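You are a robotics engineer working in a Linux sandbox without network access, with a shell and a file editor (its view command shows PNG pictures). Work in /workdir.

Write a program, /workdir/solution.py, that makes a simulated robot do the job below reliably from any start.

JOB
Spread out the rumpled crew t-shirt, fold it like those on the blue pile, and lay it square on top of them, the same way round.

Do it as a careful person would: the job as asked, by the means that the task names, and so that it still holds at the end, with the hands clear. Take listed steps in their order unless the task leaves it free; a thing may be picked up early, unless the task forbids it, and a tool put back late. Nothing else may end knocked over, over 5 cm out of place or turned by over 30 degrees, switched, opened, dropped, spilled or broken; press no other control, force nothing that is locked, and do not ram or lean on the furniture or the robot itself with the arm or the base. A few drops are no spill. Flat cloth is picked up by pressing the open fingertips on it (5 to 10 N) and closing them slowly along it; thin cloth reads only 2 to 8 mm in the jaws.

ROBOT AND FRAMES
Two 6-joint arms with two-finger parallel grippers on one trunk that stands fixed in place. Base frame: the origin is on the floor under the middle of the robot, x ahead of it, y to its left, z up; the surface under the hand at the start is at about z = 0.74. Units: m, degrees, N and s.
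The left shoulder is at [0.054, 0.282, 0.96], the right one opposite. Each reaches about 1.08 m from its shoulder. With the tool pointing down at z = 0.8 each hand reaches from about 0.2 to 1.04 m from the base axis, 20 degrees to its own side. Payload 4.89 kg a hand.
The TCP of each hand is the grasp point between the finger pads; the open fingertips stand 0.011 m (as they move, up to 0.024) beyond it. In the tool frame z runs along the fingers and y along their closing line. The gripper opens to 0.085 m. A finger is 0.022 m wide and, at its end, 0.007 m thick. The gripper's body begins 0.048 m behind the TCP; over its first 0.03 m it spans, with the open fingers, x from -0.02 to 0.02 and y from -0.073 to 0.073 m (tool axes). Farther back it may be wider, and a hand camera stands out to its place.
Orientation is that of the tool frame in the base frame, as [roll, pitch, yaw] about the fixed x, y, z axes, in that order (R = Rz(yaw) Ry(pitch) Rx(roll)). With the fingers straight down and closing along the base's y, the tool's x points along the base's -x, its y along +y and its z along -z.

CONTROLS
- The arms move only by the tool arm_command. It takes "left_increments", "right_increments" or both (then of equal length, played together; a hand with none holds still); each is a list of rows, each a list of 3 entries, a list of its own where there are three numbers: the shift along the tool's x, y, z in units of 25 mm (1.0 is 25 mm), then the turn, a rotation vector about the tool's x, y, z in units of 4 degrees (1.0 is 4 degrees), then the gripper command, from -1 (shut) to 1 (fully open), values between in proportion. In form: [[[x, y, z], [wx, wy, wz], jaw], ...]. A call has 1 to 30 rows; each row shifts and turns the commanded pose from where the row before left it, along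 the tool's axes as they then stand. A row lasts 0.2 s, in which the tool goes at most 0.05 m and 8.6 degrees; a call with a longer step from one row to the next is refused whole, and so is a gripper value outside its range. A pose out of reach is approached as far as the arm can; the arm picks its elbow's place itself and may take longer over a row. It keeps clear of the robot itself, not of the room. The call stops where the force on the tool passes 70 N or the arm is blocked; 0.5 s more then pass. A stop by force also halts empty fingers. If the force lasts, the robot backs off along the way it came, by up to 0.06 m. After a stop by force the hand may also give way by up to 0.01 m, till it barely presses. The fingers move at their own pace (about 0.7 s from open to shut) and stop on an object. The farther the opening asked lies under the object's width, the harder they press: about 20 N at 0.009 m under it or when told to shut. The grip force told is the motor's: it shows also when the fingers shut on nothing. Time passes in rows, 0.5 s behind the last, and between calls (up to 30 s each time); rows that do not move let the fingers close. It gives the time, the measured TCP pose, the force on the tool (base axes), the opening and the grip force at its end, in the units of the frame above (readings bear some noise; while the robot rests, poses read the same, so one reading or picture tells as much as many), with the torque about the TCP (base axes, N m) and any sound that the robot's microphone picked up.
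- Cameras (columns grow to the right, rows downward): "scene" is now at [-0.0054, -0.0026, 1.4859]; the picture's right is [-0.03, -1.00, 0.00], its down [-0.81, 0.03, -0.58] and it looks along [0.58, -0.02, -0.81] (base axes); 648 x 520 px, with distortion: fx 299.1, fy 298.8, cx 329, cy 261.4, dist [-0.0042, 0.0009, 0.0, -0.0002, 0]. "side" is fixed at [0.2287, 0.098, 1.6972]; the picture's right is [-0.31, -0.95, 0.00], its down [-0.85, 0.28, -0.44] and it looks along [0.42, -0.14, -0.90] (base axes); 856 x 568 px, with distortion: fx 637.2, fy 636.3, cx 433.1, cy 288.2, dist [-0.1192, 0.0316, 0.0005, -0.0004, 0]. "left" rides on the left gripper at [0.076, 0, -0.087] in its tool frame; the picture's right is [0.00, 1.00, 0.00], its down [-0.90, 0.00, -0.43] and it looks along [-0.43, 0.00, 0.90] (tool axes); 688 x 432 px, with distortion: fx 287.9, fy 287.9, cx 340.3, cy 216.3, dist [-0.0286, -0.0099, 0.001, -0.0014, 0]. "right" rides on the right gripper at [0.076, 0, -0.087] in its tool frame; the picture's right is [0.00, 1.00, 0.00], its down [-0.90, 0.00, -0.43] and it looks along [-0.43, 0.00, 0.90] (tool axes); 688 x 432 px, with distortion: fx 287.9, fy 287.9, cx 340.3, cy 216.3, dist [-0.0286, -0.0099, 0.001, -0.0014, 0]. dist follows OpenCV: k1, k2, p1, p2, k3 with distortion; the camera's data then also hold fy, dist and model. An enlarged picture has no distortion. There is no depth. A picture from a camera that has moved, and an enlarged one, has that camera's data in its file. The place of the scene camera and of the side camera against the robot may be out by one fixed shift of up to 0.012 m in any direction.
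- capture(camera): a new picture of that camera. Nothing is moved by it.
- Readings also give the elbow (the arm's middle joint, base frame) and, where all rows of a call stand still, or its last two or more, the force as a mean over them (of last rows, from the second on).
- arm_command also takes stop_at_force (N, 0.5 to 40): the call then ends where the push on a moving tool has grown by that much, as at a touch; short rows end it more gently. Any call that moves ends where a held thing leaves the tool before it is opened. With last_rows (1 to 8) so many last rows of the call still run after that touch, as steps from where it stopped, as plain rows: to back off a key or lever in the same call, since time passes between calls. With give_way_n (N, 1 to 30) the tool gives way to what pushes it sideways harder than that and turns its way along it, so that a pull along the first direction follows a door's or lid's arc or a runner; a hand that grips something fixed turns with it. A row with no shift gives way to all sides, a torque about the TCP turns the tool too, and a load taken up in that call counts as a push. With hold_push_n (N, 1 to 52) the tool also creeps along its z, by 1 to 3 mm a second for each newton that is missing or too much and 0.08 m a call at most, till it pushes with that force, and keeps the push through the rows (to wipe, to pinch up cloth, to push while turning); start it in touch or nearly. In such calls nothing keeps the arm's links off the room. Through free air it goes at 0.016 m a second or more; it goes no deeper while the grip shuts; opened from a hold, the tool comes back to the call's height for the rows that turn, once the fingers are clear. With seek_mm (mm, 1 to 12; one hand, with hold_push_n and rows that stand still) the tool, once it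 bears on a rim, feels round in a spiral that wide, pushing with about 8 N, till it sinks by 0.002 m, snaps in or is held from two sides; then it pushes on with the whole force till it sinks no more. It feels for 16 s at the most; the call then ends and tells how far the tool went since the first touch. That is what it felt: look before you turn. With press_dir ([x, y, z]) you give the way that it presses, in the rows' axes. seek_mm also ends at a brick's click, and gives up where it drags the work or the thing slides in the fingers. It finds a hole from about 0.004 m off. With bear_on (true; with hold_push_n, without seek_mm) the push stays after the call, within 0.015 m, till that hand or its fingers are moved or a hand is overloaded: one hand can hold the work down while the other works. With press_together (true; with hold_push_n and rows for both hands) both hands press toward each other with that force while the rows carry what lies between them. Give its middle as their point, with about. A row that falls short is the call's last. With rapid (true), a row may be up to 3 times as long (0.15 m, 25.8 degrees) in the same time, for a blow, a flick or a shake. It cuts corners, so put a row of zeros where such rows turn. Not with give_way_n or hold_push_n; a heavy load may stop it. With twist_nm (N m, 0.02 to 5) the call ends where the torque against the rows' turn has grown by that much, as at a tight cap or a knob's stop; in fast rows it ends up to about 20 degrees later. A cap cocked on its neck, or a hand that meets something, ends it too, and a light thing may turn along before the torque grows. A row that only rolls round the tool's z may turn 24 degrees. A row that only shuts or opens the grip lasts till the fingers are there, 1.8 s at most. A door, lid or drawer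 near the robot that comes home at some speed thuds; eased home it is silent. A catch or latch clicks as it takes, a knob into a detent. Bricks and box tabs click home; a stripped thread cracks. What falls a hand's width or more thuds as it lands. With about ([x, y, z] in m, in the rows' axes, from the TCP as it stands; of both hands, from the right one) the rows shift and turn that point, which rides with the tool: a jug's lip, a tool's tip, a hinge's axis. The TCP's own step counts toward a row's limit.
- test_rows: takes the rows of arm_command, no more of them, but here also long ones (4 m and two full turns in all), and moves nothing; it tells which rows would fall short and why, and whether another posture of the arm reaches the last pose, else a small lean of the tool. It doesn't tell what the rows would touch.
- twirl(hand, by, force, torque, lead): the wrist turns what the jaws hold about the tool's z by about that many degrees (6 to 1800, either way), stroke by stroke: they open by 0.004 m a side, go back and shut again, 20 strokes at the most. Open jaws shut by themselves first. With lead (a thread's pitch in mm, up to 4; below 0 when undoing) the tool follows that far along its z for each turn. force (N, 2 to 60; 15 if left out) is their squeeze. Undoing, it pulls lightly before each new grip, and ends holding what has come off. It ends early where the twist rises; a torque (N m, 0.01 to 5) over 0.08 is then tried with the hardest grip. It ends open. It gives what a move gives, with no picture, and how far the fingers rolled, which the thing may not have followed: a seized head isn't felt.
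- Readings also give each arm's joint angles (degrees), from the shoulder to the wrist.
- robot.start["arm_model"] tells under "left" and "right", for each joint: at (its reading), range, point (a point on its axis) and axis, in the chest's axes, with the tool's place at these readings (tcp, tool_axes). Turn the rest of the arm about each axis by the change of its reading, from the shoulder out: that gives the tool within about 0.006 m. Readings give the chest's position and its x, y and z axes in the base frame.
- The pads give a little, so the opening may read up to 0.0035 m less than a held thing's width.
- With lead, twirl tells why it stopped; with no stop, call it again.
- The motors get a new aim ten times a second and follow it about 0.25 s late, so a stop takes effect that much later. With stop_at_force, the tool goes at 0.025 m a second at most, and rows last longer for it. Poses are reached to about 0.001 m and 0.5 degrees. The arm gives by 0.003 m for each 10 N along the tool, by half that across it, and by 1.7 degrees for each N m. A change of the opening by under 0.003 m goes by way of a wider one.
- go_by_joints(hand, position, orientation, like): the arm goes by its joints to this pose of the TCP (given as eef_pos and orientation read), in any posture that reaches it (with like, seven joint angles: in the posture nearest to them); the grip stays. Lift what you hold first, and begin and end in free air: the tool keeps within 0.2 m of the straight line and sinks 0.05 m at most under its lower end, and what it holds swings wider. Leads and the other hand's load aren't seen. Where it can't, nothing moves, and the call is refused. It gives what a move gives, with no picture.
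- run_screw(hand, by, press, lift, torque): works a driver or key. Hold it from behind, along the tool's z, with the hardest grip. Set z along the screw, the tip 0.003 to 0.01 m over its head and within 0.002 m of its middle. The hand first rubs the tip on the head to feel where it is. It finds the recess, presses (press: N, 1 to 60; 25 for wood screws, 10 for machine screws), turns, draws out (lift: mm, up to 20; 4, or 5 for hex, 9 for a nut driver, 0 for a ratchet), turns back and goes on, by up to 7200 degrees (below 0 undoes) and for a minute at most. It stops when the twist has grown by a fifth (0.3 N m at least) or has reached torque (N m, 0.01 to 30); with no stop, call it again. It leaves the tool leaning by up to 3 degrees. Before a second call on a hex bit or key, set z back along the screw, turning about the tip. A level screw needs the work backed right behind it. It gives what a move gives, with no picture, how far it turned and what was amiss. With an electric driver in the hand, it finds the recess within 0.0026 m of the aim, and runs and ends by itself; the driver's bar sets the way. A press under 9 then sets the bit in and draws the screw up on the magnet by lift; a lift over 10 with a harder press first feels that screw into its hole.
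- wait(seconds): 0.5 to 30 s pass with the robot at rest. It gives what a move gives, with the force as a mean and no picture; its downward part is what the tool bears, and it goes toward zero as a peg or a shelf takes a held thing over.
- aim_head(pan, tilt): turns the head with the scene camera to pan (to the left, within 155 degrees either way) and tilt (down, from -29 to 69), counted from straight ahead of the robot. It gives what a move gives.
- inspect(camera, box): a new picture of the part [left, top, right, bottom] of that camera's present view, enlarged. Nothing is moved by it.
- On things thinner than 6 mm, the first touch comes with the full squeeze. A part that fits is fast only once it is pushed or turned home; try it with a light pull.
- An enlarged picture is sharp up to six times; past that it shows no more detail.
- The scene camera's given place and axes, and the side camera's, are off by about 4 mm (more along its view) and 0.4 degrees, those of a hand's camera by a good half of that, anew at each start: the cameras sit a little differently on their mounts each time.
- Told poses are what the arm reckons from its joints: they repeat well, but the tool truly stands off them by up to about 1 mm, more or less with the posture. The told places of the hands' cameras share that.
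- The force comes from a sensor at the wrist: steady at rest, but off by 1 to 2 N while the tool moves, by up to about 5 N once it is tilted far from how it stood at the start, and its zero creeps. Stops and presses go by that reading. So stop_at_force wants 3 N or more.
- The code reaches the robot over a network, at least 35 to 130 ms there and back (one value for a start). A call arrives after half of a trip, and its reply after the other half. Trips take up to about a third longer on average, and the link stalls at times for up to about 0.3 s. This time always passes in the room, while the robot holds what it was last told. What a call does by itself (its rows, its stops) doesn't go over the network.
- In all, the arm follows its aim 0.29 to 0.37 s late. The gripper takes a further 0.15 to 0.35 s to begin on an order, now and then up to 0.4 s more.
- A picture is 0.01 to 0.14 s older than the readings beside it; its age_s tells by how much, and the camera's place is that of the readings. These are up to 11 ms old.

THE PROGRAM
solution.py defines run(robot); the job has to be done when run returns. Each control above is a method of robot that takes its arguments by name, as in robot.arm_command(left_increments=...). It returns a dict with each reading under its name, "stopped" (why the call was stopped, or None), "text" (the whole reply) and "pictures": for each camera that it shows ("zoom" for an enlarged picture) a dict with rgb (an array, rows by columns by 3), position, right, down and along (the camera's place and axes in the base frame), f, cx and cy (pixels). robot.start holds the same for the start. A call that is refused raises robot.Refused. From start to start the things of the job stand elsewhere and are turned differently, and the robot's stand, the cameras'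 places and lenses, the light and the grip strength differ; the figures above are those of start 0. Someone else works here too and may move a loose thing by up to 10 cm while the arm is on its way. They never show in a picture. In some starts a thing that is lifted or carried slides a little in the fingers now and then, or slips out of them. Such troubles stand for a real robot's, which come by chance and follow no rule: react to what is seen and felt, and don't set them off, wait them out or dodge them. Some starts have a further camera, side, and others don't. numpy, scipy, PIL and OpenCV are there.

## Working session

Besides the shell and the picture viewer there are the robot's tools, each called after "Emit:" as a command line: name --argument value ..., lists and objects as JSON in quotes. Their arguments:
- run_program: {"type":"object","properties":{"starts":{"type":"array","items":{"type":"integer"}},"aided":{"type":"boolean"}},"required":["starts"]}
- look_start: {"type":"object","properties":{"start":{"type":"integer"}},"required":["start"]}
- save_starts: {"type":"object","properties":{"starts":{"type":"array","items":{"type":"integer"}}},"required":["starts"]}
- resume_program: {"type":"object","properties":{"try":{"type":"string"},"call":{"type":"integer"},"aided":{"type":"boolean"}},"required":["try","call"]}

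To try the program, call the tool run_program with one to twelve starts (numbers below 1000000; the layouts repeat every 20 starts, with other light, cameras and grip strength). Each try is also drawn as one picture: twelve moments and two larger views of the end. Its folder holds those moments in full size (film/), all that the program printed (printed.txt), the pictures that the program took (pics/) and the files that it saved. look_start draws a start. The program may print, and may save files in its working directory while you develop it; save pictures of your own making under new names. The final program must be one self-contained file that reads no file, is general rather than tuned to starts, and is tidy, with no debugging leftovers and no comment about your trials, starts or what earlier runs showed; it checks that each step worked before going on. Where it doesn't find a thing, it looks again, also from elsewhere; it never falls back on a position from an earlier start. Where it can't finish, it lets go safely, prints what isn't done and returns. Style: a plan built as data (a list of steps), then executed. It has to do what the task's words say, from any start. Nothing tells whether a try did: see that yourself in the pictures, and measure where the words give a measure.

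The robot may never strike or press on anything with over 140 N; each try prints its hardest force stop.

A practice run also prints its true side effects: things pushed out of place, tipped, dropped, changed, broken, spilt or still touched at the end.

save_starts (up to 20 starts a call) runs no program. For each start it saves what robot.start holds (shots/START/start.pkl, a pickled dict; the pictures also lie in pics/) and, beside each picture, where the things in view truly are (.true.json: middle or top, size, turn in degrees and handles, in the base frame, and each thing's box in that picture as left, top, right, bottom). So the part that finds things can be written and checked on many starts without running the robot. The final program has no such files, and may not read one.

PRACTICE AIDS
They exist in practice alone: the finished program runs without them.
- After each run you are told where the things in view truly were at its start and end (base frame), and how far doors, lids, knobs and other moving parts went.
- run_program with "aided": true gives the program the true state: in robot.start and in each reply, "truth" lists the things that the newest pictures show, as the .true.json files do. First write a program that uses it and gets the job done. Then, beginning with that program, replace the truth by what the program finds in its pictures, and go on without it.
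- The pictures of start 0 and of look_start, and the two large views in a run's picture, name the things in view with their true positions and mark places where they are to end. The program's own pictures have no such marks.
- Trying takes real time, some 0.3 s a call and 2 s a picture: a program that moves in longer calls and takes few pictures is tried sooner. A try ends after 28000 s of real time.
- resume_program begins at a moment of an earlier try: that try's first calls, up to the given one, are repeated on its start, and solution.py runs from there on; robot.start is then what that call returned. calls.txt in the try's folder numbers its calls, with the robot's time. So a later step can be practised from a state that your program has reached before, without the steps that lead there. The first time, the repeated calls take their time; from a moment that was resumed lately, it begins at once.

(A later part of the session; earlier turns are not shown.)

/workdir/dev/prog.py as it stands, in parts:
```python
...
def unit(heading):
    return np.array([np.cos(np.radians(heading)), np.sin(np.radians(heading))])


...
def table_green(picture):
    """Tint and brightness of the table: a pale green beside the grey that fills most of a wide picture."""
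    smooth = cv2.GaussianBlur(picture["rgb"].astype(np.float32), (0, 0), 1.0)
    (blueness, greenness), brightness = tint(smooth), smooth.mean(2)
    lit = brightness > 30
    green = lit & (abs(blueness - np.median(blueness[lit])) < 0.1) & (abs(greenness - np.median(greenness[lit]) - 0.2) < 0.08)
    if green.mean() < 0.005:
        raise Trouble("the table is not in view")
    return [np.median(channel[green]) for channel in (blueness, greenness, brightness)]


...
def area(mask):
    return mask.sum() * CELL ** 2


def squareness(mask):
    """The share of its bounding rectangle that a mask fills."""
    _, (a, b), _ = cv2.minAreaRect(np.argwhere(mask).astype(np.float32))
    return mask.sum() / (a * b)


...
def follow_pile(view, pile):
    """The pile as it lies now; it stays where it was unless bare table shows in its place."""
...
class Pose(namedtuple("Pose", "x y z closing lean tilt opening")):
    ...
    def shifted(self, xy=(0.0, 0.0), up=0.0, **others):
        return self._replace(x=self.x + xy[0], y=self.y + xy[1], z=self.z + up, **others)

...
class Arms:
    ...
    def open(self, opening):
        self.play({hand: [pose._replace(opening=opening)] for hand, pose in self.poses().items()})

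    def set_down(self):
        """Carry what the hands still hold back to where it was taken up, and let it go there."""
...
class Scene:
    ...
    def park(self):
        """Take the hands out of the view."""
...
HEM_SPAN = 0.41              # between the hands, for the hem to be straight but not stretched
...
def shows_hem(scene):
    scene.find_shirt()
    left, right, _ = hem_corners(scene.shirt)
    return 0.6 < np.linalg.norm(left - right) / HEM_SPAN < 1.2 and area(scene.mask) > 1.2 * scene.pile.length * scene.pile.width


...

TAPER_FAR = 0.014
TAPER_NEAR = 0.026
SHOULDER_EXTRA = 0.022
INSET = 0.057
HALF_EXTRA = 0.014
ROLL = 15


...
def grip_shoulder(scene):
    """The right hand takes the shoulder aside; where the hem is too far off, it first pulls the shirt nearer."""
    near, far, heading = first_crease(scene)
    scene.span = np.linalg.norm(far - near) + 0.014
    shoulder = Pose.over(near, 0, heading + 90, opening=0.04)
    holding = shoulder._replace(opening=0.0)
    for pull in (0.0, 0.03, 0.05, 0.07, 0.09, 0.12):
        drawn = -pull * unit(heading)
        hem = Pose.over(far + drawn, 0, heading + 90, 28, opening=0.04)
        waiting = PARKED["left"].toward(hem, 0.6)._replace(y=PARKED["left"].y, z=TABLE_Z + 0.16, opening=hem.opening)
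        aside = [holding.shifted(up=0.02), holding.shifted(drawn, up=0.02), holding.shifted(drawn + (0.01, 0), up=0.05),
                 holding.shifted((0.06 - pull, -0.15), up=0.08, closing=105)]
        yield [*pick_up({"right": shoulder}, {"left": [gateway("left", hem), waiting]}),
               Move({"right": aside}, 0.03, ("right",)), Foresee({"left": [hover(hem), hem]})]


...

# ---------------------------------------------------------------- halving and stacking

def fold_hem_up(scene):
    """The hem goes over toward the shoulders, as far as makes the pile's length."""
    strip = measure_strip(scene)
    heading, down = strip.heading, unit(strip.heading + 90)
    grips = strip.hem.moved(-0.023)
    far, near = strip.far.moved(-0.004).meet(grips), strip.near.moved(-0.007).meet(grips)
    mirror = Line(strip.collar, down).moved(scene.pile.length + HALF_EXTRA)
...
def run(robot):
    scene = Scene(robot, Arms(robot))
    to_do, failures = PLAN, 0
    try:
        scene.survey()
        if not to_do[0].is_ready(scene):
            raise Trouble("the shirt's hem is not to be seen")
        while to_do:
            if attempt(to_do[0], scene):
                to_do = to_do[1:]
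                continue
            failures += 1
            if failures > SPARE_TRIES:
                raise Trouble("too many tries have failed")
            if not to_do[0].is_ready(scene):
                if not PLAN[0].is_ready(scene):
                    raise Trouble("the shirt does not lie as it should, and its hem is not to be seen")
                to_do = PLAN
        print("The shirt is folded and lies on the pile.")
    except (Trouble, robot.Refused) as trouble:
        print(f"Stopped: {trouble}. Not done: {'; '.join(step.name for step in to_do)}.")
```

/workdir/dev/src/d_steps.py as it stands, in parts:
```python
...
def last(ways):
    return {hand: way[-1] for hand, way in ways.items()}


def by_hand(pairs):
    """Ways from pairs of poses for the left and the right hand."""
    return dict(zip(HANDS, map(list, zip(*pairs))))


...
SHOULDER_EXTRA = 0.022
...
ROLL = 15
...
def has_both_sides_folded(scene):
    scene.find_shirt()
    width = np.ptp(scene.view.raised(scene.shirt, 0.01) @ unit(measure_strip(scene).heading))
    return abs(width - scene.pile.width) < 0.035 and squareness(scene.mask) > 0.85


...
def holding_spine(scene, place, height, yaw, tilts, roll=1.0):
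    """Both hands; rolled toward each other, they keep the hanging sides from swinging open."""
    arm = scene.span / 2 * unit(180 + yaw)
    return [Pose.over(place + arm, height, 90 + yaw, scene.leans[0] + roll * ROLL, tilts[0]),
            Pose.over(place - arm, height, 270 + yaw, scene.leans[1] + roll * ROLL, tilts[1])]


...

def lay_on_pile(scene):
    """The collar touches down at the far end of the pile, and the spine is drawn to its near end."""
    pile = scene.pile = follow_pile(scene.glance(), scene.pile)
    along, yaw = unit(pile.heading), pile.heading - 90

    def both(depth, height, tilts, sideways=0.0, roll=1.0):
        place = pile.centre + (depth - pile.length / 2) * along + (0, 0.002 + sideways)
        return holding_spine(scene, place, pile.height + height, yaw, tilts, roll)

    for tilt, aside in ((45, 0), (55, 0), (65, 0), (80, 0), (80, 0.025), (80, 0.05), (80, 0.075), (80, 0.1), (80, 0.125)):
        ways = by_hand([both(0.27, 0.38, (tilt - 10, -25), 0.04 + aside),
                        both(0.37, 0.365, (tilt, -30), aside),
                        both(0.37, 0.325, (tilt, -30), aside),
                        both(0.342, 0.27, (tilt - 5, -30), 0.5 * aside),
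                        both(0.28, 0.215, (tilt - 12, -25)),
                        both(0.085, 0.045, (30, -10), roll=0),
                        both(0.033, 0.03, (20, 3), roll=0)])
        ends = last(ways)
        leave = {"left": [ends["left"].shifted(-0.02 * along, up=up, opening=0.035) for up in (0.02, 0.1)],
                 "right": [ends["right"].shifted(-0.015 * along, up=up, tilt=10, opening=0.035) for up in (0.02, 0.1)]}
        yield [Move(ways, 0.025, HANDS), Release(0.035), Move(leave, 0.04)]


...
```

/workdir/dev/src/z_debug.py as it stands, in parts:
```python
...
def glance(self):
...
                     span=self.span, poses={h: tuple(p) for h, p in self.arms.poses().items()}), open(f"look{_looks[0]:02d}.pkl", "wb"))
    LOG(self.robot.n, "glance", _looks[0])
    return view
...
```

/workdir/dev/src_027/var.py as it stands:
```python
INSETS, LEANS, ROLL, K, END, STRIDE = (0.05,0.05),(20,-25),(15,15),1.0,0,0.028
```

```bash
cd /workdir/dev; cat src/x4.py x4.sh reach2.py src/z_debug.py; cat /tmp/fin.py
```

```text
def _run(robot):
    arms = Arms(robot); scene = Scene(robot, arms)
    arms.aim = {"left": Pose(0, 0, 0, 40, 0, 0, 0.0), "right": Pose(0, 0, 0, 220, 0, 0, 0.0)}
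    scene.head = Lens(robot.capture(camera="scene")["pictures"]["scene"]); scene.green = table_green(scene.head.picture)
    scene.correction = np.array([-0.00023, 0.01502, -0.00616, -0.00136, 0.00446, 0.00282]); scene.table = Table(0.4996, 1.196, 0.388, -0.594)
    pile = scene.pile = Pile(np.array([0.729, -0.419]), -0.23, 0.3733, 0.2807, 0.0395, None); scene.span = 0.181; scene.leans = (33, -33)
    along, yaw = unit(pile.heading), pile.heading - 90
    def both(depth, height, aside, tilts, roll=1.0, dip=0, turn=0):
        place = pile.centre + (depth - pile.length / 2) * along + (0, 0.002 + aside)
        l, r = holding_spine(scene, place, pile.height + height, yaw + turn, tilts, roll)
        d, k = scene.span / 2 * np.sin(np.radians(dip)), (1 - np.cos(np.radians(dip))) / 2
        return [l.shifted(k * (r.xy - l.xy), up=-d, lean=l.lean + LEFT_DIP * dip), r.shifted(k * (l.xy - r.xy), up=d, lean=r.lean - dip)]
    ways = by_hand([both(*w) for w in PATH + [(0.085, 0.045, 0, (30, -10), 0), (0.033, 0.03, 0, (20, 3), 0)]])
    if not arms.can([ways]): return print("no reach")
    arms.move(ways, STRIDE, HANDS)
    ends = last(ways); arms.open(0.035)
    arms.move({"left": [ends["left"].shifted(-0.02 * along, up=up, opening=0.035) for up in (0.02, 0.1)],
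               "right": [ends["right"].shifted(-0.015 * along, up=up, tilt=10, opening=0.035) for up in (0.02, 0.1)]}, 0.04)
    scene.park(); scene.glance()
echo "STRIDE, LEFT_DIP, PATH = $1" > /workdir/dev/src/var.py; /workdir/dev/build.sh z_debug.py x4.py var.py
import sys; sys.path.insert(0,'/workdir/dev')
from reach import *
import clear, kin, prog
def gaps(sc,acts,now):
    wall=(9,); mut=(9,); ql=qr=None
    for a in acts:
        if not isinstance(a,Move): continue
        pcs=divide(now,{h:a.ways.get(h,[now[h]]) for h in HANDS},0.12,25)
        for l,r in zip(pcs['left'],pcs['right']):
            c,ql,qr=clear.clearance(l,r,ql,qr); S,_,_=clear.segs('right',r,qr); P=kin.fk('right',qr)[2]; S['elbow']=(P[3],P[3],0.06)
            mut=min(mut,(round(c[0],3),c[1],c[2],np.round(r[:3],2).tolist()))
            wall=min(wall,*[(round(min(v[0][1],v[1][1])-v[2]-sc.table.right,3),k,np.round(r[:3],2).tolist()) for k,v in S.items()])
        now={h:pcs[h][-1] for h in HANDS}
    return wall,mut
def trial2(sc,stage):
    for i,acts in enumerate(stage(sc)):
        w,now,q=sc.arms.short([a.ways for a in acts if isinstance(a,Move)])
        if max(v[0] for v in w.values())<0.002:
            print('  ',stage.__name__,'option',i,*gaps(sc,acts,dict(sc.arms.p))); sc.arms.p=now; return True
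    print('  ',stage.__name__,'FAILS',*[f'{h[0]} {v[0]:.3f} {np.array(v[1][:6]).round(2)}' for h,v in w.items() if v[0]>0.002]); return False
if __name__=='__main__':
  for dx,dy in [tuple(map(float,a.split(','))) for a in sys.argv[1:]]:
    print('stand',dx,dy)
    for step,d in ((PLAN[3],get(19,20,11)),(PLAN[4],get(19,20,14))):
        prog.follow_pile=prog_follow; sc=shifted(d,dx,min(dx,0.14),dy); prog.follow_pile=lambda v,p:p
        for st in step.stages:
            if not trial2(sc,st): break


# ================================================================ debug tail
import pickle, time, traceback
np.set_printoptions(precision=3, suppress=True, linewidth=200)
_t0 = time.time()
def LOG(*a):
    with open("log.txt", "a") as f:
        print(*a, file=f)

class Spy:
    def __init__(s, robot):
        s.r = robot; s.start = robot.start; s.Refused = robot.Refused; s.n = 0; s.last = robot.start; s.truth = None
    def __getattr__(s, name):
        f = getattr(s.r, name)
        def call(**kw):
            s.n += 1
            try:
                st = f(**kw)
            except s.Refused as e:
                LOG(s.n, name, "REFUSED", e); raise
            if st.get("truth"): s.truth = st["truth"]
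            if name == "test_rows":
                if "every row is in reach" not in st["text"]: LOG(s.n, "   test:", st["text"][:330].replace("\n", " "))
            elif name in ("arm_command", "wait"):
                s.last = st
                n = len(kw.get("left_increments") or kw.get("right_increments") or [])
                extra = [f"{k}={v}" for k, v in st.items() if "out of reach" in k or "sound" in k or "heard" in k]
                LOG(s.n, f"[{st['clock']:.1f}|{time.time()-_t0:.0f}] n={n}", *[f"{h[0].upper()} {np.array(st[h+'_eef_pos'])} F={np.round(st[h+'_contact_force'],1)} w={st[h+'_grip_width']*1000:.1f}" for h in HANDS], st["stopped"] or "", *extra)
            return st
        return call

_looks = [0]
def glance(self):
    pic = self.table_picture(); view = TopView(Lens(pic, self.correction), self.green); _looks[0] += 1
    pickle.dump(dict(pic=pic, green=self.green, k=self.correction, truth=self.robot.truth, table=self.table and tuple(self.table), pile=self.pile and tuple(self.pile), n=self.robot.n,
                     span=self.span, poses={h: tuple(p) for h, p in self.arms.poses().items()}), open(f"look{_looks[0]:02d}.pkl", "wb"))
    LOG(self.robot.n, "glance", _looks[0])
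    return view
Scene.glance = glance
_carry = carry_out
def carry_out(stage, scene):
    LOG("==", stage.__name__, "from call", scene.robot.n)
    return _carry(stage, scene)
_stacked = is_stacked
def is_stacked(scene):
    ok = _stacked(scene); c = scene.pile.centre
    try:
        scene.arms.move({"right": [Pose.over(c + (0, -0.11), 0.26, 180, -25)]})
        pic = scene.robot.capture(camera="right")["pictures"]["right"]
        pickle.dump(dict(pic=pic, truth=scene.robot.truth, pile=tuple(scene.pile)), open("final.pkl", "wb"))
        scene.park()
    except Trouble as e: LOG("final look", e)
    return ok
PLAN[-1] = PLAN[-1]._replace(is_done=is_stacked)
_run = run
def VARIANT(robot): pass
def run(robot):
    try:
        VARIANT(robot)
        _run(Spy(robot))
    except Exception as e:
        LOG(traceback.format_exc()); print("EXC", repr(e)[:200])
import sys; sys.path.insert(0,'/workdir/dev')
from looks import *
import os
run=int(sys.argv[1]); ims=[]; hs=[]
for s in map(int,sys.argv[2].split(',')):
    f=sorted(glob.glob(f'/workdir/runs/{run:03d}_start{s}/look*.pkl'))[-1]; d=pickle.load(open(f,'rb'))
    c=np.array(d['pile'][0]); tp=truth(d,'folded blue t-shirt')
    if tp: c=np.array(max(tp,key=lambda x:x['centre'][2])['centre'][:2])
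    res=0.0014; box=(c[0]-0.23,c[0]+0.23,c[1]-0.2,c[1]+0.2)
    def frame(im):
        cv2.rectangle(im,(int((0.2-0.143)/res),int((0.23-0.186)/res)),(int((0.2+0.143)/res),int((0.23+0.186)/res)),(0,255,255),1); return label(im,s)
    ims.append(frame(topimg(d,res,0.80,box,1.6)))
    if os.path.exists(os.path.dirname(f)+'/final.pkl'):
        h=pickle.load(open(os.path.dirname(f)+'/final.pkl','rb')); h['k']=np.zeros(6); h['table']=d['table']
        hs.append(frame(topimg(h,res,0.795,box,1.6)))
    t=truth(d)
    if t:
        k=np.array(t[0]['corners'])[:,:2]-c; k=k[np.argsort(np.arctan2(k[:,1],k[:,0]))]
        print(s,'corners',np.round(k*1000).astype(int).tolist(),'neck',np.round((t[0]['neck'][:2]-c)*1000),'top',t[0]['top_z'])
sheet(ims,4)
if hs: sheet(hs,4,'/workdir/v/b.png')
```

```bash
cd /workdir/dev; cp -r src src_032; python - <<'E'
p='src/d_steps.py'; s=open(p).read()
a=s.index('def lay_on_pile(scene):'); b=s.index('        ends = last(ways)\n        leave')
s=s[:a]+'''# The way of the spine over the pile. Columns: depth from the pile's near end, shift to the left, height over
# the pile, the left hand's tilt less its greatest, the right hand's tilt, and the share of ROLL.
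STRAIGHT_WAY = np.array([(0.270, 0.040, 0.380, -10, -25, 1.0),
                         (0.370, 0.000, 0.365, 0, -30, 1.0),
                         (0.370, 0.000, 0.325, 0, -30, 1.0),
                         (0.355, 0.000, 0.305, -2, -30, 1.0),
                         (0.342, 0.000, 0.270, -5, -30, 1.0),
                         (0.280, 0.000, 0.215, -12, -25, 1.0)])
# Where the pile's far end is out of the left arm's reach, the collar lands further left and is swept into place.
ROUNDABOUT_WAY = np.array([(0.270, 0.140, 0.380, -10, -25, 1.0),
                           (0.385, 0.100, 0.365, 0, -30, 1.0),
                           (0.385, 0.100, 0.325, 0, -30, 1.0),
                           (0.290, 0.000, 0.305, -2, -30, 1.0),
                           (0.265, -0.025, 0.270, -5, -30, 0.4),
                           (0.240, -0.015, 0.190, -12, -25, 0.4)])


def lay_on_pile(scene):
    """The collar touches down at the far end of the pile, and the spine is drawn to its near end."""
    pile = scene.pile = follow_pile(scene.glance(), scene.pile)
    along, yaw = unit(pile.heading), pile.heading - 90

    def both(depth, sideways, height, left_tilt, right_tilt, roll):
        place = pile.centre + (depth - pile.length / 2) * along + (0, 0.002 + sideways)
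        return holding_spine(scene, place, pile.height + height, yaw, (left_tilt, right_tilt), roll)

    for tilt, detour in ((45, 0), (55, 0), (65, 0), (80, 0), (80, 0.25), (80, 0.5), (80, 0.75), (80, 1), (80, 1.25)):
        way = STRAIGHT_WAY + detour * (ROUNDABOUT_WAY - STRAIGHT_WAY) + (0, 0, 0, tilt, 0, 0)
        ways = by_hand([*(both(*row) for row in way), both(0.085, 0, 0.045, 30, -10, 0), both(0.033, 0, 0.03, 20, 3, 0)])
'''+s[b:]
s=s.replace("return abs(width - scene.pile.width) < 0.035 and squareness(scene.mask) > 0.85","return abs(width - scene.pile.width - SHOULDER_EXTRA / 2) < 0.035 and squareness(scene.mask) > 0.85")
open(p,'w').write(s)
E
cat src/var.py; ./build.sh z_debug.py; python reach2.py 0,0 0.05,-0.05 0.1,0 0.15,0 0.2,0 0.2,-0.05
```

```text
STRIDE, LEFT_DIP, PATH = 0.025, 0.3, [(0.27,0.38,0.13,(70,-25),1,8),(0.375,0.38,0.1,(80,-35),1,15),(0.375,0.325,0.1,(80,-35),1,15),(0.28,0.305,0.0,(78,-30),1,12),(0.265,0.27,-0.02,(75,-30),0.6,8),(0.24,0.19,-0.01,(65,-25),0.4)]
stand 0.0 0.0
   fold_hem_up option 0 (np.float64(0.106), 'w1', [0.59, -0.16, 0.78]) (np.float64(0.071), 'w1', 'w2', [0.59, 0.41, 0.75])
   grip_spine option 0 (np.float64(0.116), 'w1', [0.62, -0.31, 1.03]) (np.float64(0.008), 'w3', 'w1', [0.76, 0.07, 0.75])
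   lift_packet option 0 (np.float64(0.122), 'elbow', [0.67, -0.31, 1.16]) (np.float64(0.037), 'w3', 'w1', [0.76, 0.03, 0.84])
   lay_on_pile option 0 (np.float64(0.019), 'w1', [0.72, -0.5, 1.1]) (np.float64(0.028), 'w3', 'w2', [0.38, -0.5, 0.81])
stand 0.05 -0.05
   fold_hem_up option 1 (np.float64(0.117), 'w1', [0.64, -0.21, 0.78]) (np.float64(0.073), 'bar', 'bar', [0.64, 0.34, 0.79])
   grip_spine option 0 (np.float64(0.161), 'w1', [0.63, -0.31, 1.03]) (np.float64(-0.0), 'w3', 'w1', [0.81, 0.03, 0.75])
   lift_packet option 0 (np.float64(0.142), 'w1', [0.72, -0.36, 1.16]) (np.float64(0.03), 'w3', 'w1', [0.81, -0.01, 0.84])
   lay_on_pile option 0 (np.float64(0.026), 'w1', [0.77, -0.55, 1.1]) (np.float64(0.016), 'w3', 'w1', [0.43, -0.55, 0.81])
stand 0.1 0.0
   fold_hem_up option 2 (np.float64(0.105), 'w1', [0.69, -0.16, 0.78]) (np.float64(0.073), 'w1', 'cam', [0.69, 0.2, 0.94])
   grip_spine option 0 (np.float64(0.116), 'w1', [0.63, -0.31, 1.03]) (np.float64(0.002), 'w3', 'w1', [0.86, 0.07, 0.75])
   lift_packet option 0 (np.float64(0.123), 'elbow', [0.75, -0.31, 1.16]) (np.float64(0.032), 'w3', 'w1', [0.86, 0.04, 0.84])
   lay_on_pile option 0 (np.float64(0.014), 'w1', [0.82, -0.5, 1.1]) (np.float64(0.034), 'w3', 'w2', [0.48, -0.5, 0.81])
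stand 0.15 0.0
   fold_hem_up option 4 (np.float64(0.075), 'w1', [0.73, -0.16, 0.78]) (np.float64(0.082), 'w1', 'cam', [0.73, 0.25, 0.92])
   grip_spine option 0 (np.float64(0.116), 'w1', [0.64, -0.31, 1.03]) (np.float64(-0.0), 'w3', 'w1', [0.9, 0.07, 0.75])
   lift_packet option 0 (np.float64(0.123), 'elbow', [0.75, -0.31, 1.16]) (np.float64(0.03), 'w3', 'w1', [0.9, 0.04, 0.84])
   lay_on_pile option 4 (np.float64(0.014), 'w1', [0.84, -0.5, 1.08]) (np.float64(0.035), 'w3', 'w2', [0.53, -0.5, 0.81])
stand 0.2 0.0
   fold_hem_up option 4 (np.float64(0.075), 'w1', [0.73, -0.16, 0.78]) (np.float64(0.082), 'w1', 'cam', [0.73, 0.25, 0.92])
   grip_spine option 0 (np.float64(0.116), 'w1', [0.64, -0.31, 1.03]) (np.float64(-0.0), 'w3', 'w1', [0.9, 0.07, 0.75])
   lift_packet option 0 (np.float64(0.123), 'elbow', [0.75, -0.31, 1.16]) (np.float64(0.03), 'w3', 'w1', [0.9, 0.04, 0.84])
   lay_on_pile option 8 (np.float64(0.015), 'w1', [0.82, -0.5, 1.08]) (np.float64(0.037), 'w3', 'w2', [0.58, -0.5, 0.81])
stand 0.2 -0.05
   fold_hem_up FAILS l 0.006 [  0.93  -0.2    0.78 179.34 -55.   -30.  ]
   grip_spine option 0 (np.float64(0.161), 'w1', [0.64, -0.31, 1.03]) (np.float64(-0.005), 'w3', 'w1', [0.9, 0.03, 0.75])
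   lift_packet option 0 (np.float64(0.141), 'w1', [0.75, -0.36, 1.16]) (np.float64(0.027), 'w3', 'w1', [0.9, -0.01, 0.84])
   lay_on_pile FAILS l 0.023 [ 0.94 -0.26  1.14 -0.62 48.   80.  ]
```

```bash
cd /workdir/dev; python - <<'E'
p='src/d_steps.py'; s=open(p).read()
def rep(a,b):
    global s
    assert s.count(a)==1,(a,s.count(a)); s=s.replace(a,b)
rep('''TAPER_FAR = 0.014
TAPER_NEAR = 0.026
SHOULDER_EXTRA = 0.022
INSET = 0.057
HALF_EXTRA = 0.014
ROLL = 15
''','''# The strip is made narrower toward its hem, so that the hem half stays hidden under the collar half.
TAPER_FAR = 0.014            # of the first crease, from the shoulder to the hem
TAPER_NEAR = 0.026           # of the second crease
SHOULDER_EXTRA = 0.022       # the width that the second fold uses up in its bend
''')
rep('''# ---------------------------------------------------------------- halving and stacking

''','''# ---------------------------------------------------------------- halving and stacking

HALF_EXTRA = 0.014           # the length that the spine uses up in its bend
INSET = 0.057                # from the packet's sides to the grips on its spine
ROLL = 15                    # of the hands toward each other while the packet hangs


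''')
rep('''    return 0.6 < np.linalg.norm(left - right) / HEM_SPAN < 1.2 and area(scene.mask) > 1.2 * scene.pile.length * scene.pile.width
''','''    large = area(scene.mask) > 1.2 * scene.pile.length * scene.pile.width
    return large and 0.6 < np.linalg.norm(left - right) / HEM_SPAN < 1.2
''')
rep('''        aside = [holding.shifted(up=0.02), holding.shifted(drawn, up=0.02), holding.shifted(drawn + (0.01, 0), up=0.05),
                 holding.shifted((0.06 - pull, -0.15), up=0.08, closing=105)]''','''        aside = [holding.shifted(up=0.02), holding.shifted(drawn, up=0.02),
                 holding.shifted(drawn + (0.01, 0), up=0.05), holding.shifted((0.06 - pull, -0.15), up=0.08, closing=105)]''') if False else None
rep('''        ways = by_hand([*(both(*row) for row in way), both(0.085, 0, 0.045, 30, -10, 0), both(0.033, 0, 0.03, 20, 3, 0)])
''','''        ways = by_hand([both(*row) for row in (*way, *LAST_STRETCH)])
''')
rep('''                           (0.240, -0.015, 0.190, -12, -25, 0.4)])
''','''                           (0.240, -0.015, 0.190, -12, -25, 0.4)])
# Both ways end so; here the left hand's tilt is given in full.
LAST_STRETCH = np.array([(0.085, 0.000, 0.045, 30, -10, 0.0),
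                         (0.033, 0.000, 0.030, 20, 3, 0.0)])
''')
rep('''def run(robot):
''','''def withdraw(scene):
    try:
        scene.arms.set_down()
        scene.park()
    except (Trouble, scene.robot.Refused) as trouble:
        print(f"The hands could not be taken clear: {trouble}.")


def run(robot):
''')
rep('''        print(f"Stopped: {trouble}. Not done''','''        withdraw(scene)
        print(f"Stopped: {trouble}. Not done''')
open(p,'w').write(s)
p='src/a_head.py'; s=open(p).read()
rep('''    green = lit & (abs(blueness - np.median(blueness[lit])) < 0.1) & (abs(greenness - np.median(greenness[lit]) - 0.2) < 0.08)
''','''    grey = np.median(blueness[lit]), np.median(greenness[lit])
    green = lit & (abs(blueness - grey[0]) < 0.1) & (abs(greenness - grey[1] - 0.2) < 0.08)
''')
open(p,'w').write(s)
E
./build.sh z_debug.py; awk 'length>120{print FILENAME": "FNR": "length}' prog.py; wc -l prog.py
```

```text
1018 prog.py
```

Emit:
run_program --starts '[143,163,122,112,133,118,127,108,135,121,106,109]' --aided true

```text
start 143: the program ran to its end; ended at 178 s after 112 calls; force stops 0; side effects: none; picture: runs/033_start143/film.png
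truly, at the start (base frame, m): blue t-shirt middle [0.692, 0.03, 0.754], its own corners (two of the hem, then the upper outer ends) [[0.943, -0.149, 0.746], [0.906, 0.244, 0.741], [0.555, 0.285, 0.746], [0.57, -0.176, 0.745]], the middle of its top edge [0.573, 0.044, 0.776], 44% lying open; folded blue t-shirt middle [0.732, -0.419, 0.769], turned -89.0 degrees
truly, at the end (base frame, m): blue t-shirt middle [0.7, -0.423, 0.796], its own corners (two of the hem, then the upper outer ends) [[0.819, -0.353, 0.781], [0.789, -0.474, 0.78], [0.795, -0.395, 0.804], [0.753, -0.393, 0.786]], the middle of its top edge [0.906, -0.416, 0.781], 28% lying open; folded blue t-shirt middle [0.732, -0.419, 0.769], turned -89.0 degrees; folded blue t-shirt middle [0.749, -0.414, 0.749], turned -91.0 degrees; white wiping cloth middle [0.754, 0.527, 0.758], its own corners [[0.795, 0.443, 0.741], [0.718, 0.48, 0.741], [0.707, 0.527, 0.741], [0.79, 0.657, 0.741]], 30% lying open; orange wiping cloth middle [0.515, 0.554, 0.755], its own corners [[0.471, 0.433, 0.75], [0.509, 0.511, 0.741], [0.58, 0.657, 0.741], [0.61, 0.535, 0.741]], 32% lying open
The shirt is folded and lies on the pile.

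start 163: the program ran to its end; ended at 189 s after 114 calls; force stops 0; side effects: none; picture: runs/033_start163/film.png
truly, at the start (base frame, m): blue t-shirt middle [0.692, 0.03, 0.754], its own corners (two of the hem, then the upper outer ends) [[0.943, -0.149, 0.746], [0.906, 0.244, 0.741], [0.555, 0.285, 0.746], [0.57, -0.176, 0.745]], the middle of its top edge [0.573, 0.044, 0.776], 44% lying open; folded blue t-shirt middle [0.732, -0.419, 0.769], turned -89.0 degrees; folded blue t-shirt middle [0.749, -0.414, 0.749], turned -91.0 degrees; white wiping cloth middle [0.754, 0.527, 0.758], its own corners [[0.795, 0.443, 0.741], [0.718, 0.48, 0.741], [0.707, 0.527, 0.741], [0.79, 0.657, 0.741]], 30% lying open
truly, at the end (base frame, m): blue t-shirt middle [0.702, -0.422, 0.795], its own corners (two of the hem, then the upper outer ends) [[0.822, -0.364, 0.781], [0.808, -0.495, 0.789], [0.801, -0.417, 0.793], [0.769, -0.429, 0.79]], the middle of its top edge [0.903, -0.419, 0.781], 30% lying open; folded blue t-shirt middle [0.732, -0.419, 0.769], turned -89.0 degrees; folded blue t-shirt middle [0.749, -0.414, 0.749], turned -91.0 degrees; white wiping cloth middle [0.754, 0.529, 0.758], its own corners [[0.794, 0.443, 0.741], [0.717, 0.483, 0.741], [0.707, 0.528, 0.741], [0.79, 0.659, 0.741]], 30% lying open; orange wiping cloth middle [0.515, 0.554, 0.755], its own corners [[0.471, 0.433, 0.75], [0.509, 0.511, 0.741], [0.58, 0.657, 0.741], [0.61, 0.535, 0.741]], 32% lying open
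The shirt is folded and lies on the pile.

start 122: the program ran to its end; ended at 176 s after 108 calls; force stops 1, the hardest at 70 N; side effects: none; picture: runs/033_start122/film.png
truly, at the start (base frame, m): blue t-shirt middle [0.54, -0.017, 0.754], its own corners (two of the hem, then the upper outer ends) [[0.773, -0.219, 0.746], [0.774, 0.175, 0.741], [0.428, 0.249, 0.747], [0.398, -0.211, 0.744]], the middle of its top edge [0.423, 0.008, 0.776], 44% lying open; folded blue t-shirt middle [0.582, -0.469, 0.769], turned -89.0 degrees; folded blue t-shirt middle [0.599, -0.464, 0.749], turned -91.0 degrees
truly, at the end (base frame, m): blue t-shirt middle [0.69, -0.264, 0.779], its own corners (two of the hem, then the upper outer ends) [[0.616, -0.272, 0.741], [0.663, -0.365, 0.781], [0.671, -0.274, 0.749], [0.71, -0.346, 0.786]], the middle of its top edge [0.681, -0.318, 0.756], 17% lying open; folded blue t-shirt middle [0.581, -0.469, 0.769], turned -89.0 degrees; white wiping cloth middle [0.605, 0.478, 0.758], its own corners [[0.641, 0.396, 0.741], [0.568, 0.422, 0.741], [0.557, 0.477, 0.741], [0.64, 0.609, 0.741]], 30% lying open; folded blue t-shirt middle [0.599, -0.464, 0.749], turned -91.0 degrees; orange wiping cloth middle [0.365, 0.504, 0.755], its own corners [[0.321, 0.383, 0.75], [0.359, 0.461, 0.741], [0.43, 0.607, 0.741], [0.46, 0.485, 0.741]], 32% lying open
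lay the shirt square on the pile: the controller broke the call off; the robot may have moved
Stopped: the shirt is not to be seen on the table. Not done: lay the shirt square on the pile.

start 112: the program ran to its end; ended at 199 s after 109 calls; force stops 0; side effects: none; picture: runs/033_start112/film.png
truly, at the start (base frame, m): blue t-shirt middle [0.579, -0.073, 0.754], its own corners (two of the hem, then the upper outer ends) [[0.829, -0.256, 0.746], [0.796, 0.138, 0.741], [0.446, 0.184, 0.746], [0.454, -0.277, 0.745]], the middle of its top edge [0.461, -0.058, 0.776], 44% lying open; folded blue t-shirt middle [0.582, -0.469, 0.769], turned -89.0 degrees; folded blue t-shirt middle [0.599, -0.464, 0.749], turned -91.0 degrees; white wiping cloth middle [0.604, 0.477, 0.758], its own corners [[0.645, 0.393, 0.741], [0.568, 0.43, 0.741], [0.557, 0.478, 0.741], [0.639, 0.608, 0.741]], 30% lying open
truly, at the end (base frame, m): blue t-shirt middle [0.556, -0.474, 0.794], its own corners (two of the hem, then the upper outer ends) [[0.71, -0.403, 0.791], [0.686, -0.546, 0.79], [0.629, -0.439, 0.792], [0.605, -0.516, 0.806]], the middle of its top edge [0.746, -0.477, 0.781], 28% lying open; folded blue t-shirt middle [0.582, -0.469, 0.769], turned -89.0 degrees; white wiping cloth middle [0.604, 0.477, 0.758], its own corners [[0.644, 0.393, 0.741], [0.568, 0.429, 0.741], [0.557, 0.478, 0.741], [0.64, 0.608, 0.742]], 30% lying open; folded blue t-shirt middle [0.599, -0.464, 0.749], turned -91.0 degrees; orange wiping cloth middle [0.365, 0.504, 0.755], its own corners [[0.321, 0.383, 0.75], [0.359, 0.462, 0.741], [0.43, 0.607, 0.741], [0.46, 0.485, 0.741]], 32% lying open
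lay the shirt square on the pile: the controller broke the call off; the robot may have moved
The shirt is folded and lies on the pile.

start 133: the program ran to its end; ended at 181 s after 111 calls; force stops 1, the hardest at 81 N; side effects: none; picture: runs/033_start133/film.png
truly, at the start (base frame, m): blue t-shirt middle [0.529, -0.073, 0.754], its own corners (two of the hem, then the upper outer ends) [[0.779, -0.256, 0.746], [0.746, 0.138, 0.741], [0.397, 0.183, 0.746], [0.404, -0.277, 0.745]], the middle of its top edge [0.411, -0.058, 0.776], 44% lying open; folded blue t-shirt middle [0.532, -0.469, 0.769], turned -89.0 degrees; folded blue t-shirt middle [0.549, -0.464, 0.749], turned -91.0 degrees
truly, at the end (base frame, m): blue t-shirt middle [0.697, -0.399, 0.786], its own corners (two of the hem, then the upper outer ends) [[0.707, -0.372, 0.768], [0.696, -0.56, 0.781], [0.689, -0.431, 0.78], [0.677, -0.457, 0.789]], the middle of its top edge [0.784, -0.448, 0.742], 16% lying open; folded blue t-shirt middle [0.531, -0.47, 0.769], turned -89.0 degrees; white wiping cloth middle [0.554, 0.477, 0.758], its own corners [[0.595, 0.393, 0.741], [0.518, 0.43, 0.741], [0.507, 0.477, 0.741], [0.59, 0.607, 0.741]], 30% lying open; folded blue t-shirt middle [0.548, -0.465, 0.749], turned -92.0 degrees
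lay the shirt square on the pile: the controller broke the call off; the robot may have moved
while setting the shirt down, the arms stopped: stopped in row 16 (right hand): the force on the tool passed its limit at 81 N (the readings are from after the stop); the commanded pose is now the measured one
Stopped: the shirt is not to be seen on the table. Not done: lay the shirt square on the pile.

start 118: the program ran to its end; ended at 183 s after 94 calls; force stops 0; side effects: none; picture: runs/033_start118/film.png
truly, at the start (base frame, m): blue t-shirt middle [0.553, -0.003, 0.754], its own corners (two of the hem, then the upper outer ends) [[0.815, -0.167, 0.746], [0.755, 0.223, 0.741], [0.403, 0.244, 0.746], [0.443, -0.216, 0.745]], the middle of its top edge [0.434, 0.005, 0.776], 44% lying open; folded blue t-shirt middle [0.532, -0.469, 0.769], turned -89.0 degrees; folded blue t-shirt middle [0.549, -0.464, 0.749], turned -91.0 degrees; white wiping cloth middle [0.554, 0.477, 0.758], its own corners [[0.595, 0.393, 0.741], [0.518, 0.43, 0.741], [0.507, 0.478, 0.741], [0.589, 0.608, 0.741]], 30% lying open
truly, at the end (base frame, m): blue t-shirt middle [0.51, -0.466, 0.793], its own corners (two of the hem, then the upper outer ends) [[0.642, -0.386, 0.786], [0.638, -0.513, 0.787], [0.581, -0.421, 0.795], [0.565, -0.509, 0.801]], the middle of its top edge [0.704, -0.475, 0.781], 29% lying open; white wiping cloth middle [0.554, 0.477, 0.758], its own corners [[0.595, 0.393, 0.741], [0.518, 0.43, 0.741], [0.507, 0.478, 0.741], [0.589, 0.608, 0.741]], 30% lying open; folded blue t-shirt middle [0.532, -0.469, 0.769], turned -89.0 degrees; folded blue t-shirt middle [0.549, -0.464, 0.749], turned -91.0 degrees
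fold the hem up: the controller broke the call off; the robot may have moved
The shirt is folded and lies on the pile.

start 127: the program ran to its end; ended at 175 s after 108 calls; force stops 0; side effects: none; picture: runs/033_start127/film.png
truly, at the start (base frame, m): blue t-shirt middle [0.631, 0.059, 0.754], its own corners (two of the hem, then the upper outer ends) [[0.848, -0.161, 0.746], [0.88, 0.232, 0.741], [0.54, 0.334, 0.746], [0.474, -0.123, 0.745]], the middle of its top edge [0.517, 0.094, 0.776], 44% lying open; folded blue t-shirt middle [0.632, -0.419, 0.769], turned -89.0 degrees; folded blue t-shirt middle [0.649, -0.414, 0.749], turned -91.0 degrees
truly, at the end (base frame, m): blue t-shirt middle [0.709, -0.256, 0.805], its own corners (two of the hem, then the upper outer ends) [[0.654, -0.217, 0.741], [0.752, -0.295, 0.781], [0.709, -0.233, 0.758], [0.742, -0.281, 0.785]], the middle of its top edge [0.762, -0.273, 0.755], 12% lying open; folded blue t-shirt middle [0.632, -0.419, 0.769], turned -89.0 degrees; folded blue t-shirt middle [0.649, -0.414, 0.749], turned -91.0 degrees; white wiping cloth middle [0.654, 0.528, 0.758], its own corners [[0.693, 0.444, 0.741], [0.617, 0.479, 0.742], [0.607, 0.527, 0.741], [0.69, 0.658, 0.741]], 30% lying open; orange wiping cloth middle [0.415, 0.554, 0.755], its own corners [[0.371, 0.433, 0.75], [0.409, 0.511, 0.741], [0.48, 0.657, 0.741], [0.51, 0.535, 0.741]], 32% lying open
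fold the hem up: the controller broke the call off; the robot may have moved
lay the shirt square on the pile: the controller broke the call off; the robot may have moved
Stopped: the shirt is not to be seen on the table. Not done: lay the shirt square on the pile.

start 108: the program ran to its end; ended at 179 s after 97 calls; force stops 0; side effects: none; picture: runs/033_start108/film.png
truly, at the start (base frame, m): blue t-shirt middle [0.629, -0.023, 0.754], its own corners (two of the hem, then the upper outer ends) [[0.879, -0.206, 0.746], [0.846, 0.188, 0.741], [0.497, 0.233, 0.746], [0.504, -0.227, 0.745]], the middle of its top edge [0.511, -0.008, 0.776], 44% lying open; folded blue t-shirt middle [0.632, -0.419, 0.769], turned -89.0 degrees; folded blue t-shirt middle [0.649, -0.414, 0.749], turned -91.0 degrees
truly, at the end (base frame, m): blue t-shirt middle [0.609, -0.42, 0.793], its own corners (two of the hem, then the upper outer ends) [[0.742, -0.381, 0.789], [0.742, -0.473, 0.784], [0.685, -0.387, 0.807], [0.671, -0.46, 0.802]], the middle of its top edge [0.802, -0.421, 0.783], 28% lying open; folded blue t-shirt middle [0.631, -0.419, 0.769], turned -89.0 degrees; folded blue t-shirt middle [0.649, -0.414, 0.749], turned -91.0 degrees; white wiping cloth middle [0.655, 0.527, 0.758], its own corners [[0.694, 0.443, 0.741], [0.617, 0.476, 0.742], [0.607, 0.527, 0.741], [0.69, 0.658, 0.741]], 30% lying open; orange wiping cloth middle [0.415, 0.554, 0.755], its own corners [[0.371, 0.433, 0.75], [0.409, 0.511, 0.741], [0.48, 0.657, 0.741], [0.51, 0.535, 0.741]], 32% lying open
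The shirt is folded and lies on the pile.

start 135: the program ran to its end; ended at 205 s after 108 calls; force stops 0; side effects: none; picture: runs/033_start135/film.png
truly, at the start (base frame, m): blue t-shirt middle [0.627, 0.008, 0.754], its own corners (two of the hem, then the upper outer ends) [[0.874, -0.176, 0.746], [0.846, 0.217, 0.741], [0.495, 0.266, 0.747], [0.5, -0.196, 0.745]], the middle of its top edge [0.508, 0.025, 0.776], 44% lying open; folded blue t-shirt middle [0.582, -0.419, 0.769], turned -89.0 degrees; folded blue t-shirt middle [0.599, -0.414, 0.749], turned -91.0 degrees
truly, at the end (base frame, m): blue t-shirt middle [0.559, -0.419, 0.793], its own corners (two of the hem, then the upper outer ends) [[0.672, -0.306, 0.783], [0.642, -0.483, 0.788], [0.648, -0.39, 0.802], [0.639, -0.46, 0.8]], the middle of its top edge [0.768, -0.414, 0.781], 31% lying open; folded blue t-shirt middle [0.581, -0.419, 0.769], turned -89.0 degrees; folded blue t-shirt middle [0.599, -0.414, 0.749], turned -91.0 degrees; white wiping cloth middle [0.604, 0.527, 0.758], its own corners [[0.645, 0.443, 0.741], [0.568, 0.48, 0.741], [0.557, 0.527, 0.741], [0.64, 0.657, 0.741]], 30% lying open
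lay the shirt square on the pile: the controller broke the call off; the robot may have moved
The shirt is folded and lies on the pile.

start 121: the program ran to its end; ended at 172 s after 94 calls; force stops 0; side effects: none; picture: runs/033_start121/film.png
truly, at the start (base frame, m): blue t-shirt middle [0.559, 0.045, 0.754], its own corners (two of the hem, then the upper outer ends) [[0.768, -0.182, 0.746], [0.813, 0.209, 0.741], [0.477, 0.322, 0.746], [0.396, -0.132, 0.745]], the middle of its top edge [0.445, 0.083, 0.776], 44% lying open; folded blue t-shirt middle [0.532, -0.419, 0.769], turned -89.0 degrees; folded blue t-shirt middle [0.549, -0.414, 0.749], turned -91.0 degrees; white wiping cloth middle [0.554, 0.527, 0.758], its own corners [[0.595, 0.443, 0.741], [0.518, 0.48, 0.741], [0.507, 0.527, 0.741], [0.59, 0.657, 0.741]], 30% lying open
truly, at the end (base frame, m): blue t-shirt middle [0.516, -0.427, 0.791], its own corners (two of the hem, then the upper outer ends) [[0.637, -0.368, 0.793], [0.629, -0.589, 0.762], [0.601, -0.411, 0.793], [0.601, -0.459, 0.789]], the middle of its top edge [0.721, -0.423, 0.781], 32% lying open; folded blue t-shirt middle [0.532, -0.419, 0.769], turned -89.0 degrees; folded blue t-shirt middle [0.549, -0.414, 0.749], turned -91.0 degrees; white wiping cloth middle [0.554, 0.527, 0.758], its own corners [[0.595, 0.443, 0.741], [0.518, 0.48, 0.741], [0.507, 0.527, 0.741], [0.59, 0.657, 0.741]], 30% lying open
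fold the hem up: the controller broke the call off; the robot may have moved
The shirt is folded and lies on the pile.

start 106: the program ran to its end; ended at 183 s after 95 calls; force stops 0; side effects: none; picture: runs/033_start106/film.png
truly, at the start (base frame, m): blue t-shirt middle [0.556, 0.035, 0.754], its own corners (two of the hem, then the upper outer ends) [[0.787, -0.171, 0.746], [0.793, 0.224, 0.741], [0.448, 0.303, 0.746], [0.411, -0.157, 0.745]], the middle of its top edge [0.439, 0.062, 0.776], 44% lying open; folded blue t-shirt middle [0.532, -0.419, 0.769], turned -89.0 degrees; folded blue t-shirt middle [0.549, -0.414, 0.749], turned -91.0 degrees; white wiping cloth middle [0.554, 0.527, 0.758], its own corners [[0.595, 0.443, 0.741], [0.518, 0.48, 0.741], [0.507, 0.528, 0.741], [0.589, 0.658, 0.741]], 30% lying open
truly, at the end (base frame, m): blue t-shirt middle [0.51, -0.416, 0.794], its own corners (two of the hem, then the upper outer ends) [[0.65, -0.333, 0.796], [0.631, -0.473, 0.792], [0.572, -0.376, 0.793], [0.585, -0.466, 0.799]], the middle of its top edge [0.707, -0.415, 0.781], 29% lying open; folded blue t-shirt middle [0.532, -0.419, 0.769], turned -89.0 degrees; folded blue t-shirt middle [0.549, -0.414, 0.749], turned -91.0 degrees; white wiping cloth middle [0.554, 0.527, 0.758], its own corners [[0.595, 0.443, 0.741], [0.518, 0.479, 0.741], [0.507, 0.528, 0.741], [0.589, 0.658, 0.741]], 30% lying open
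The shirt is folded and lies on the pile.

start 109: the program ran to its end; ended at 183 s after 95 calls; force stops 0; side effects: none; picture: runs/033_start109/film.png
truly, at the start (base frame, m): blue t-shirt middle [0.532, 0.036, 0.754], its own corners (two of the hem, then the upper outer ends) [[0.779, -0.148, 0.746], [0.751, 0.245, 0.741], [0.4, 0.294, 0.746], [0.406, -0.167, 0.745]], the middle of its top edge [0.413, 0.053, 0.776], 44% lying open; folded blue t-shirt middle [0.532, -0.419, 0.769], turned -89.0 degrees; folded blue t-shirt middle [0.549, -0.414, 0.749], turned -91.0 degrees; white wiping cloth middle [0.554, 0.527, 0.758], its own corners [[0.595, 0.443, 0.741], [0.518, 0.48, 0.741], [0.507, 0.527, 0.741], [0.59, 0.657, 0.741]], 30% lying open
truly, at the end (base frame, m): blue t-shirt middle [0.504, -0.431, 0.793], its own corners (two of the hem, then the upper outer ends) [[0.658, -0.374, 0.792], [0.607, -0.498, 0.806], [0.575, -0.39, 0.803], [0.555, -0.481, 0.802]], the middle of its top edge [0.688, -0.414, 0.781], 28% lying open; folded blue t-shirt middle [0.531, -0.419, 0.769], turned -89.0 degrees; folded blue t-shirt middle [0.549, -0.414, 0.749], turned -91.0 degrees; white wiping cloth middle [0.554, 0.527, 0.758], its own corners [[0.595, 0.443, 0.741], [0.518, 0.48, 0.741], [0.507, 0.527, 0.741], [0.59, 0.657, 0.741]], 30% lying open
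The shirt is folded and lies on the pile.
```

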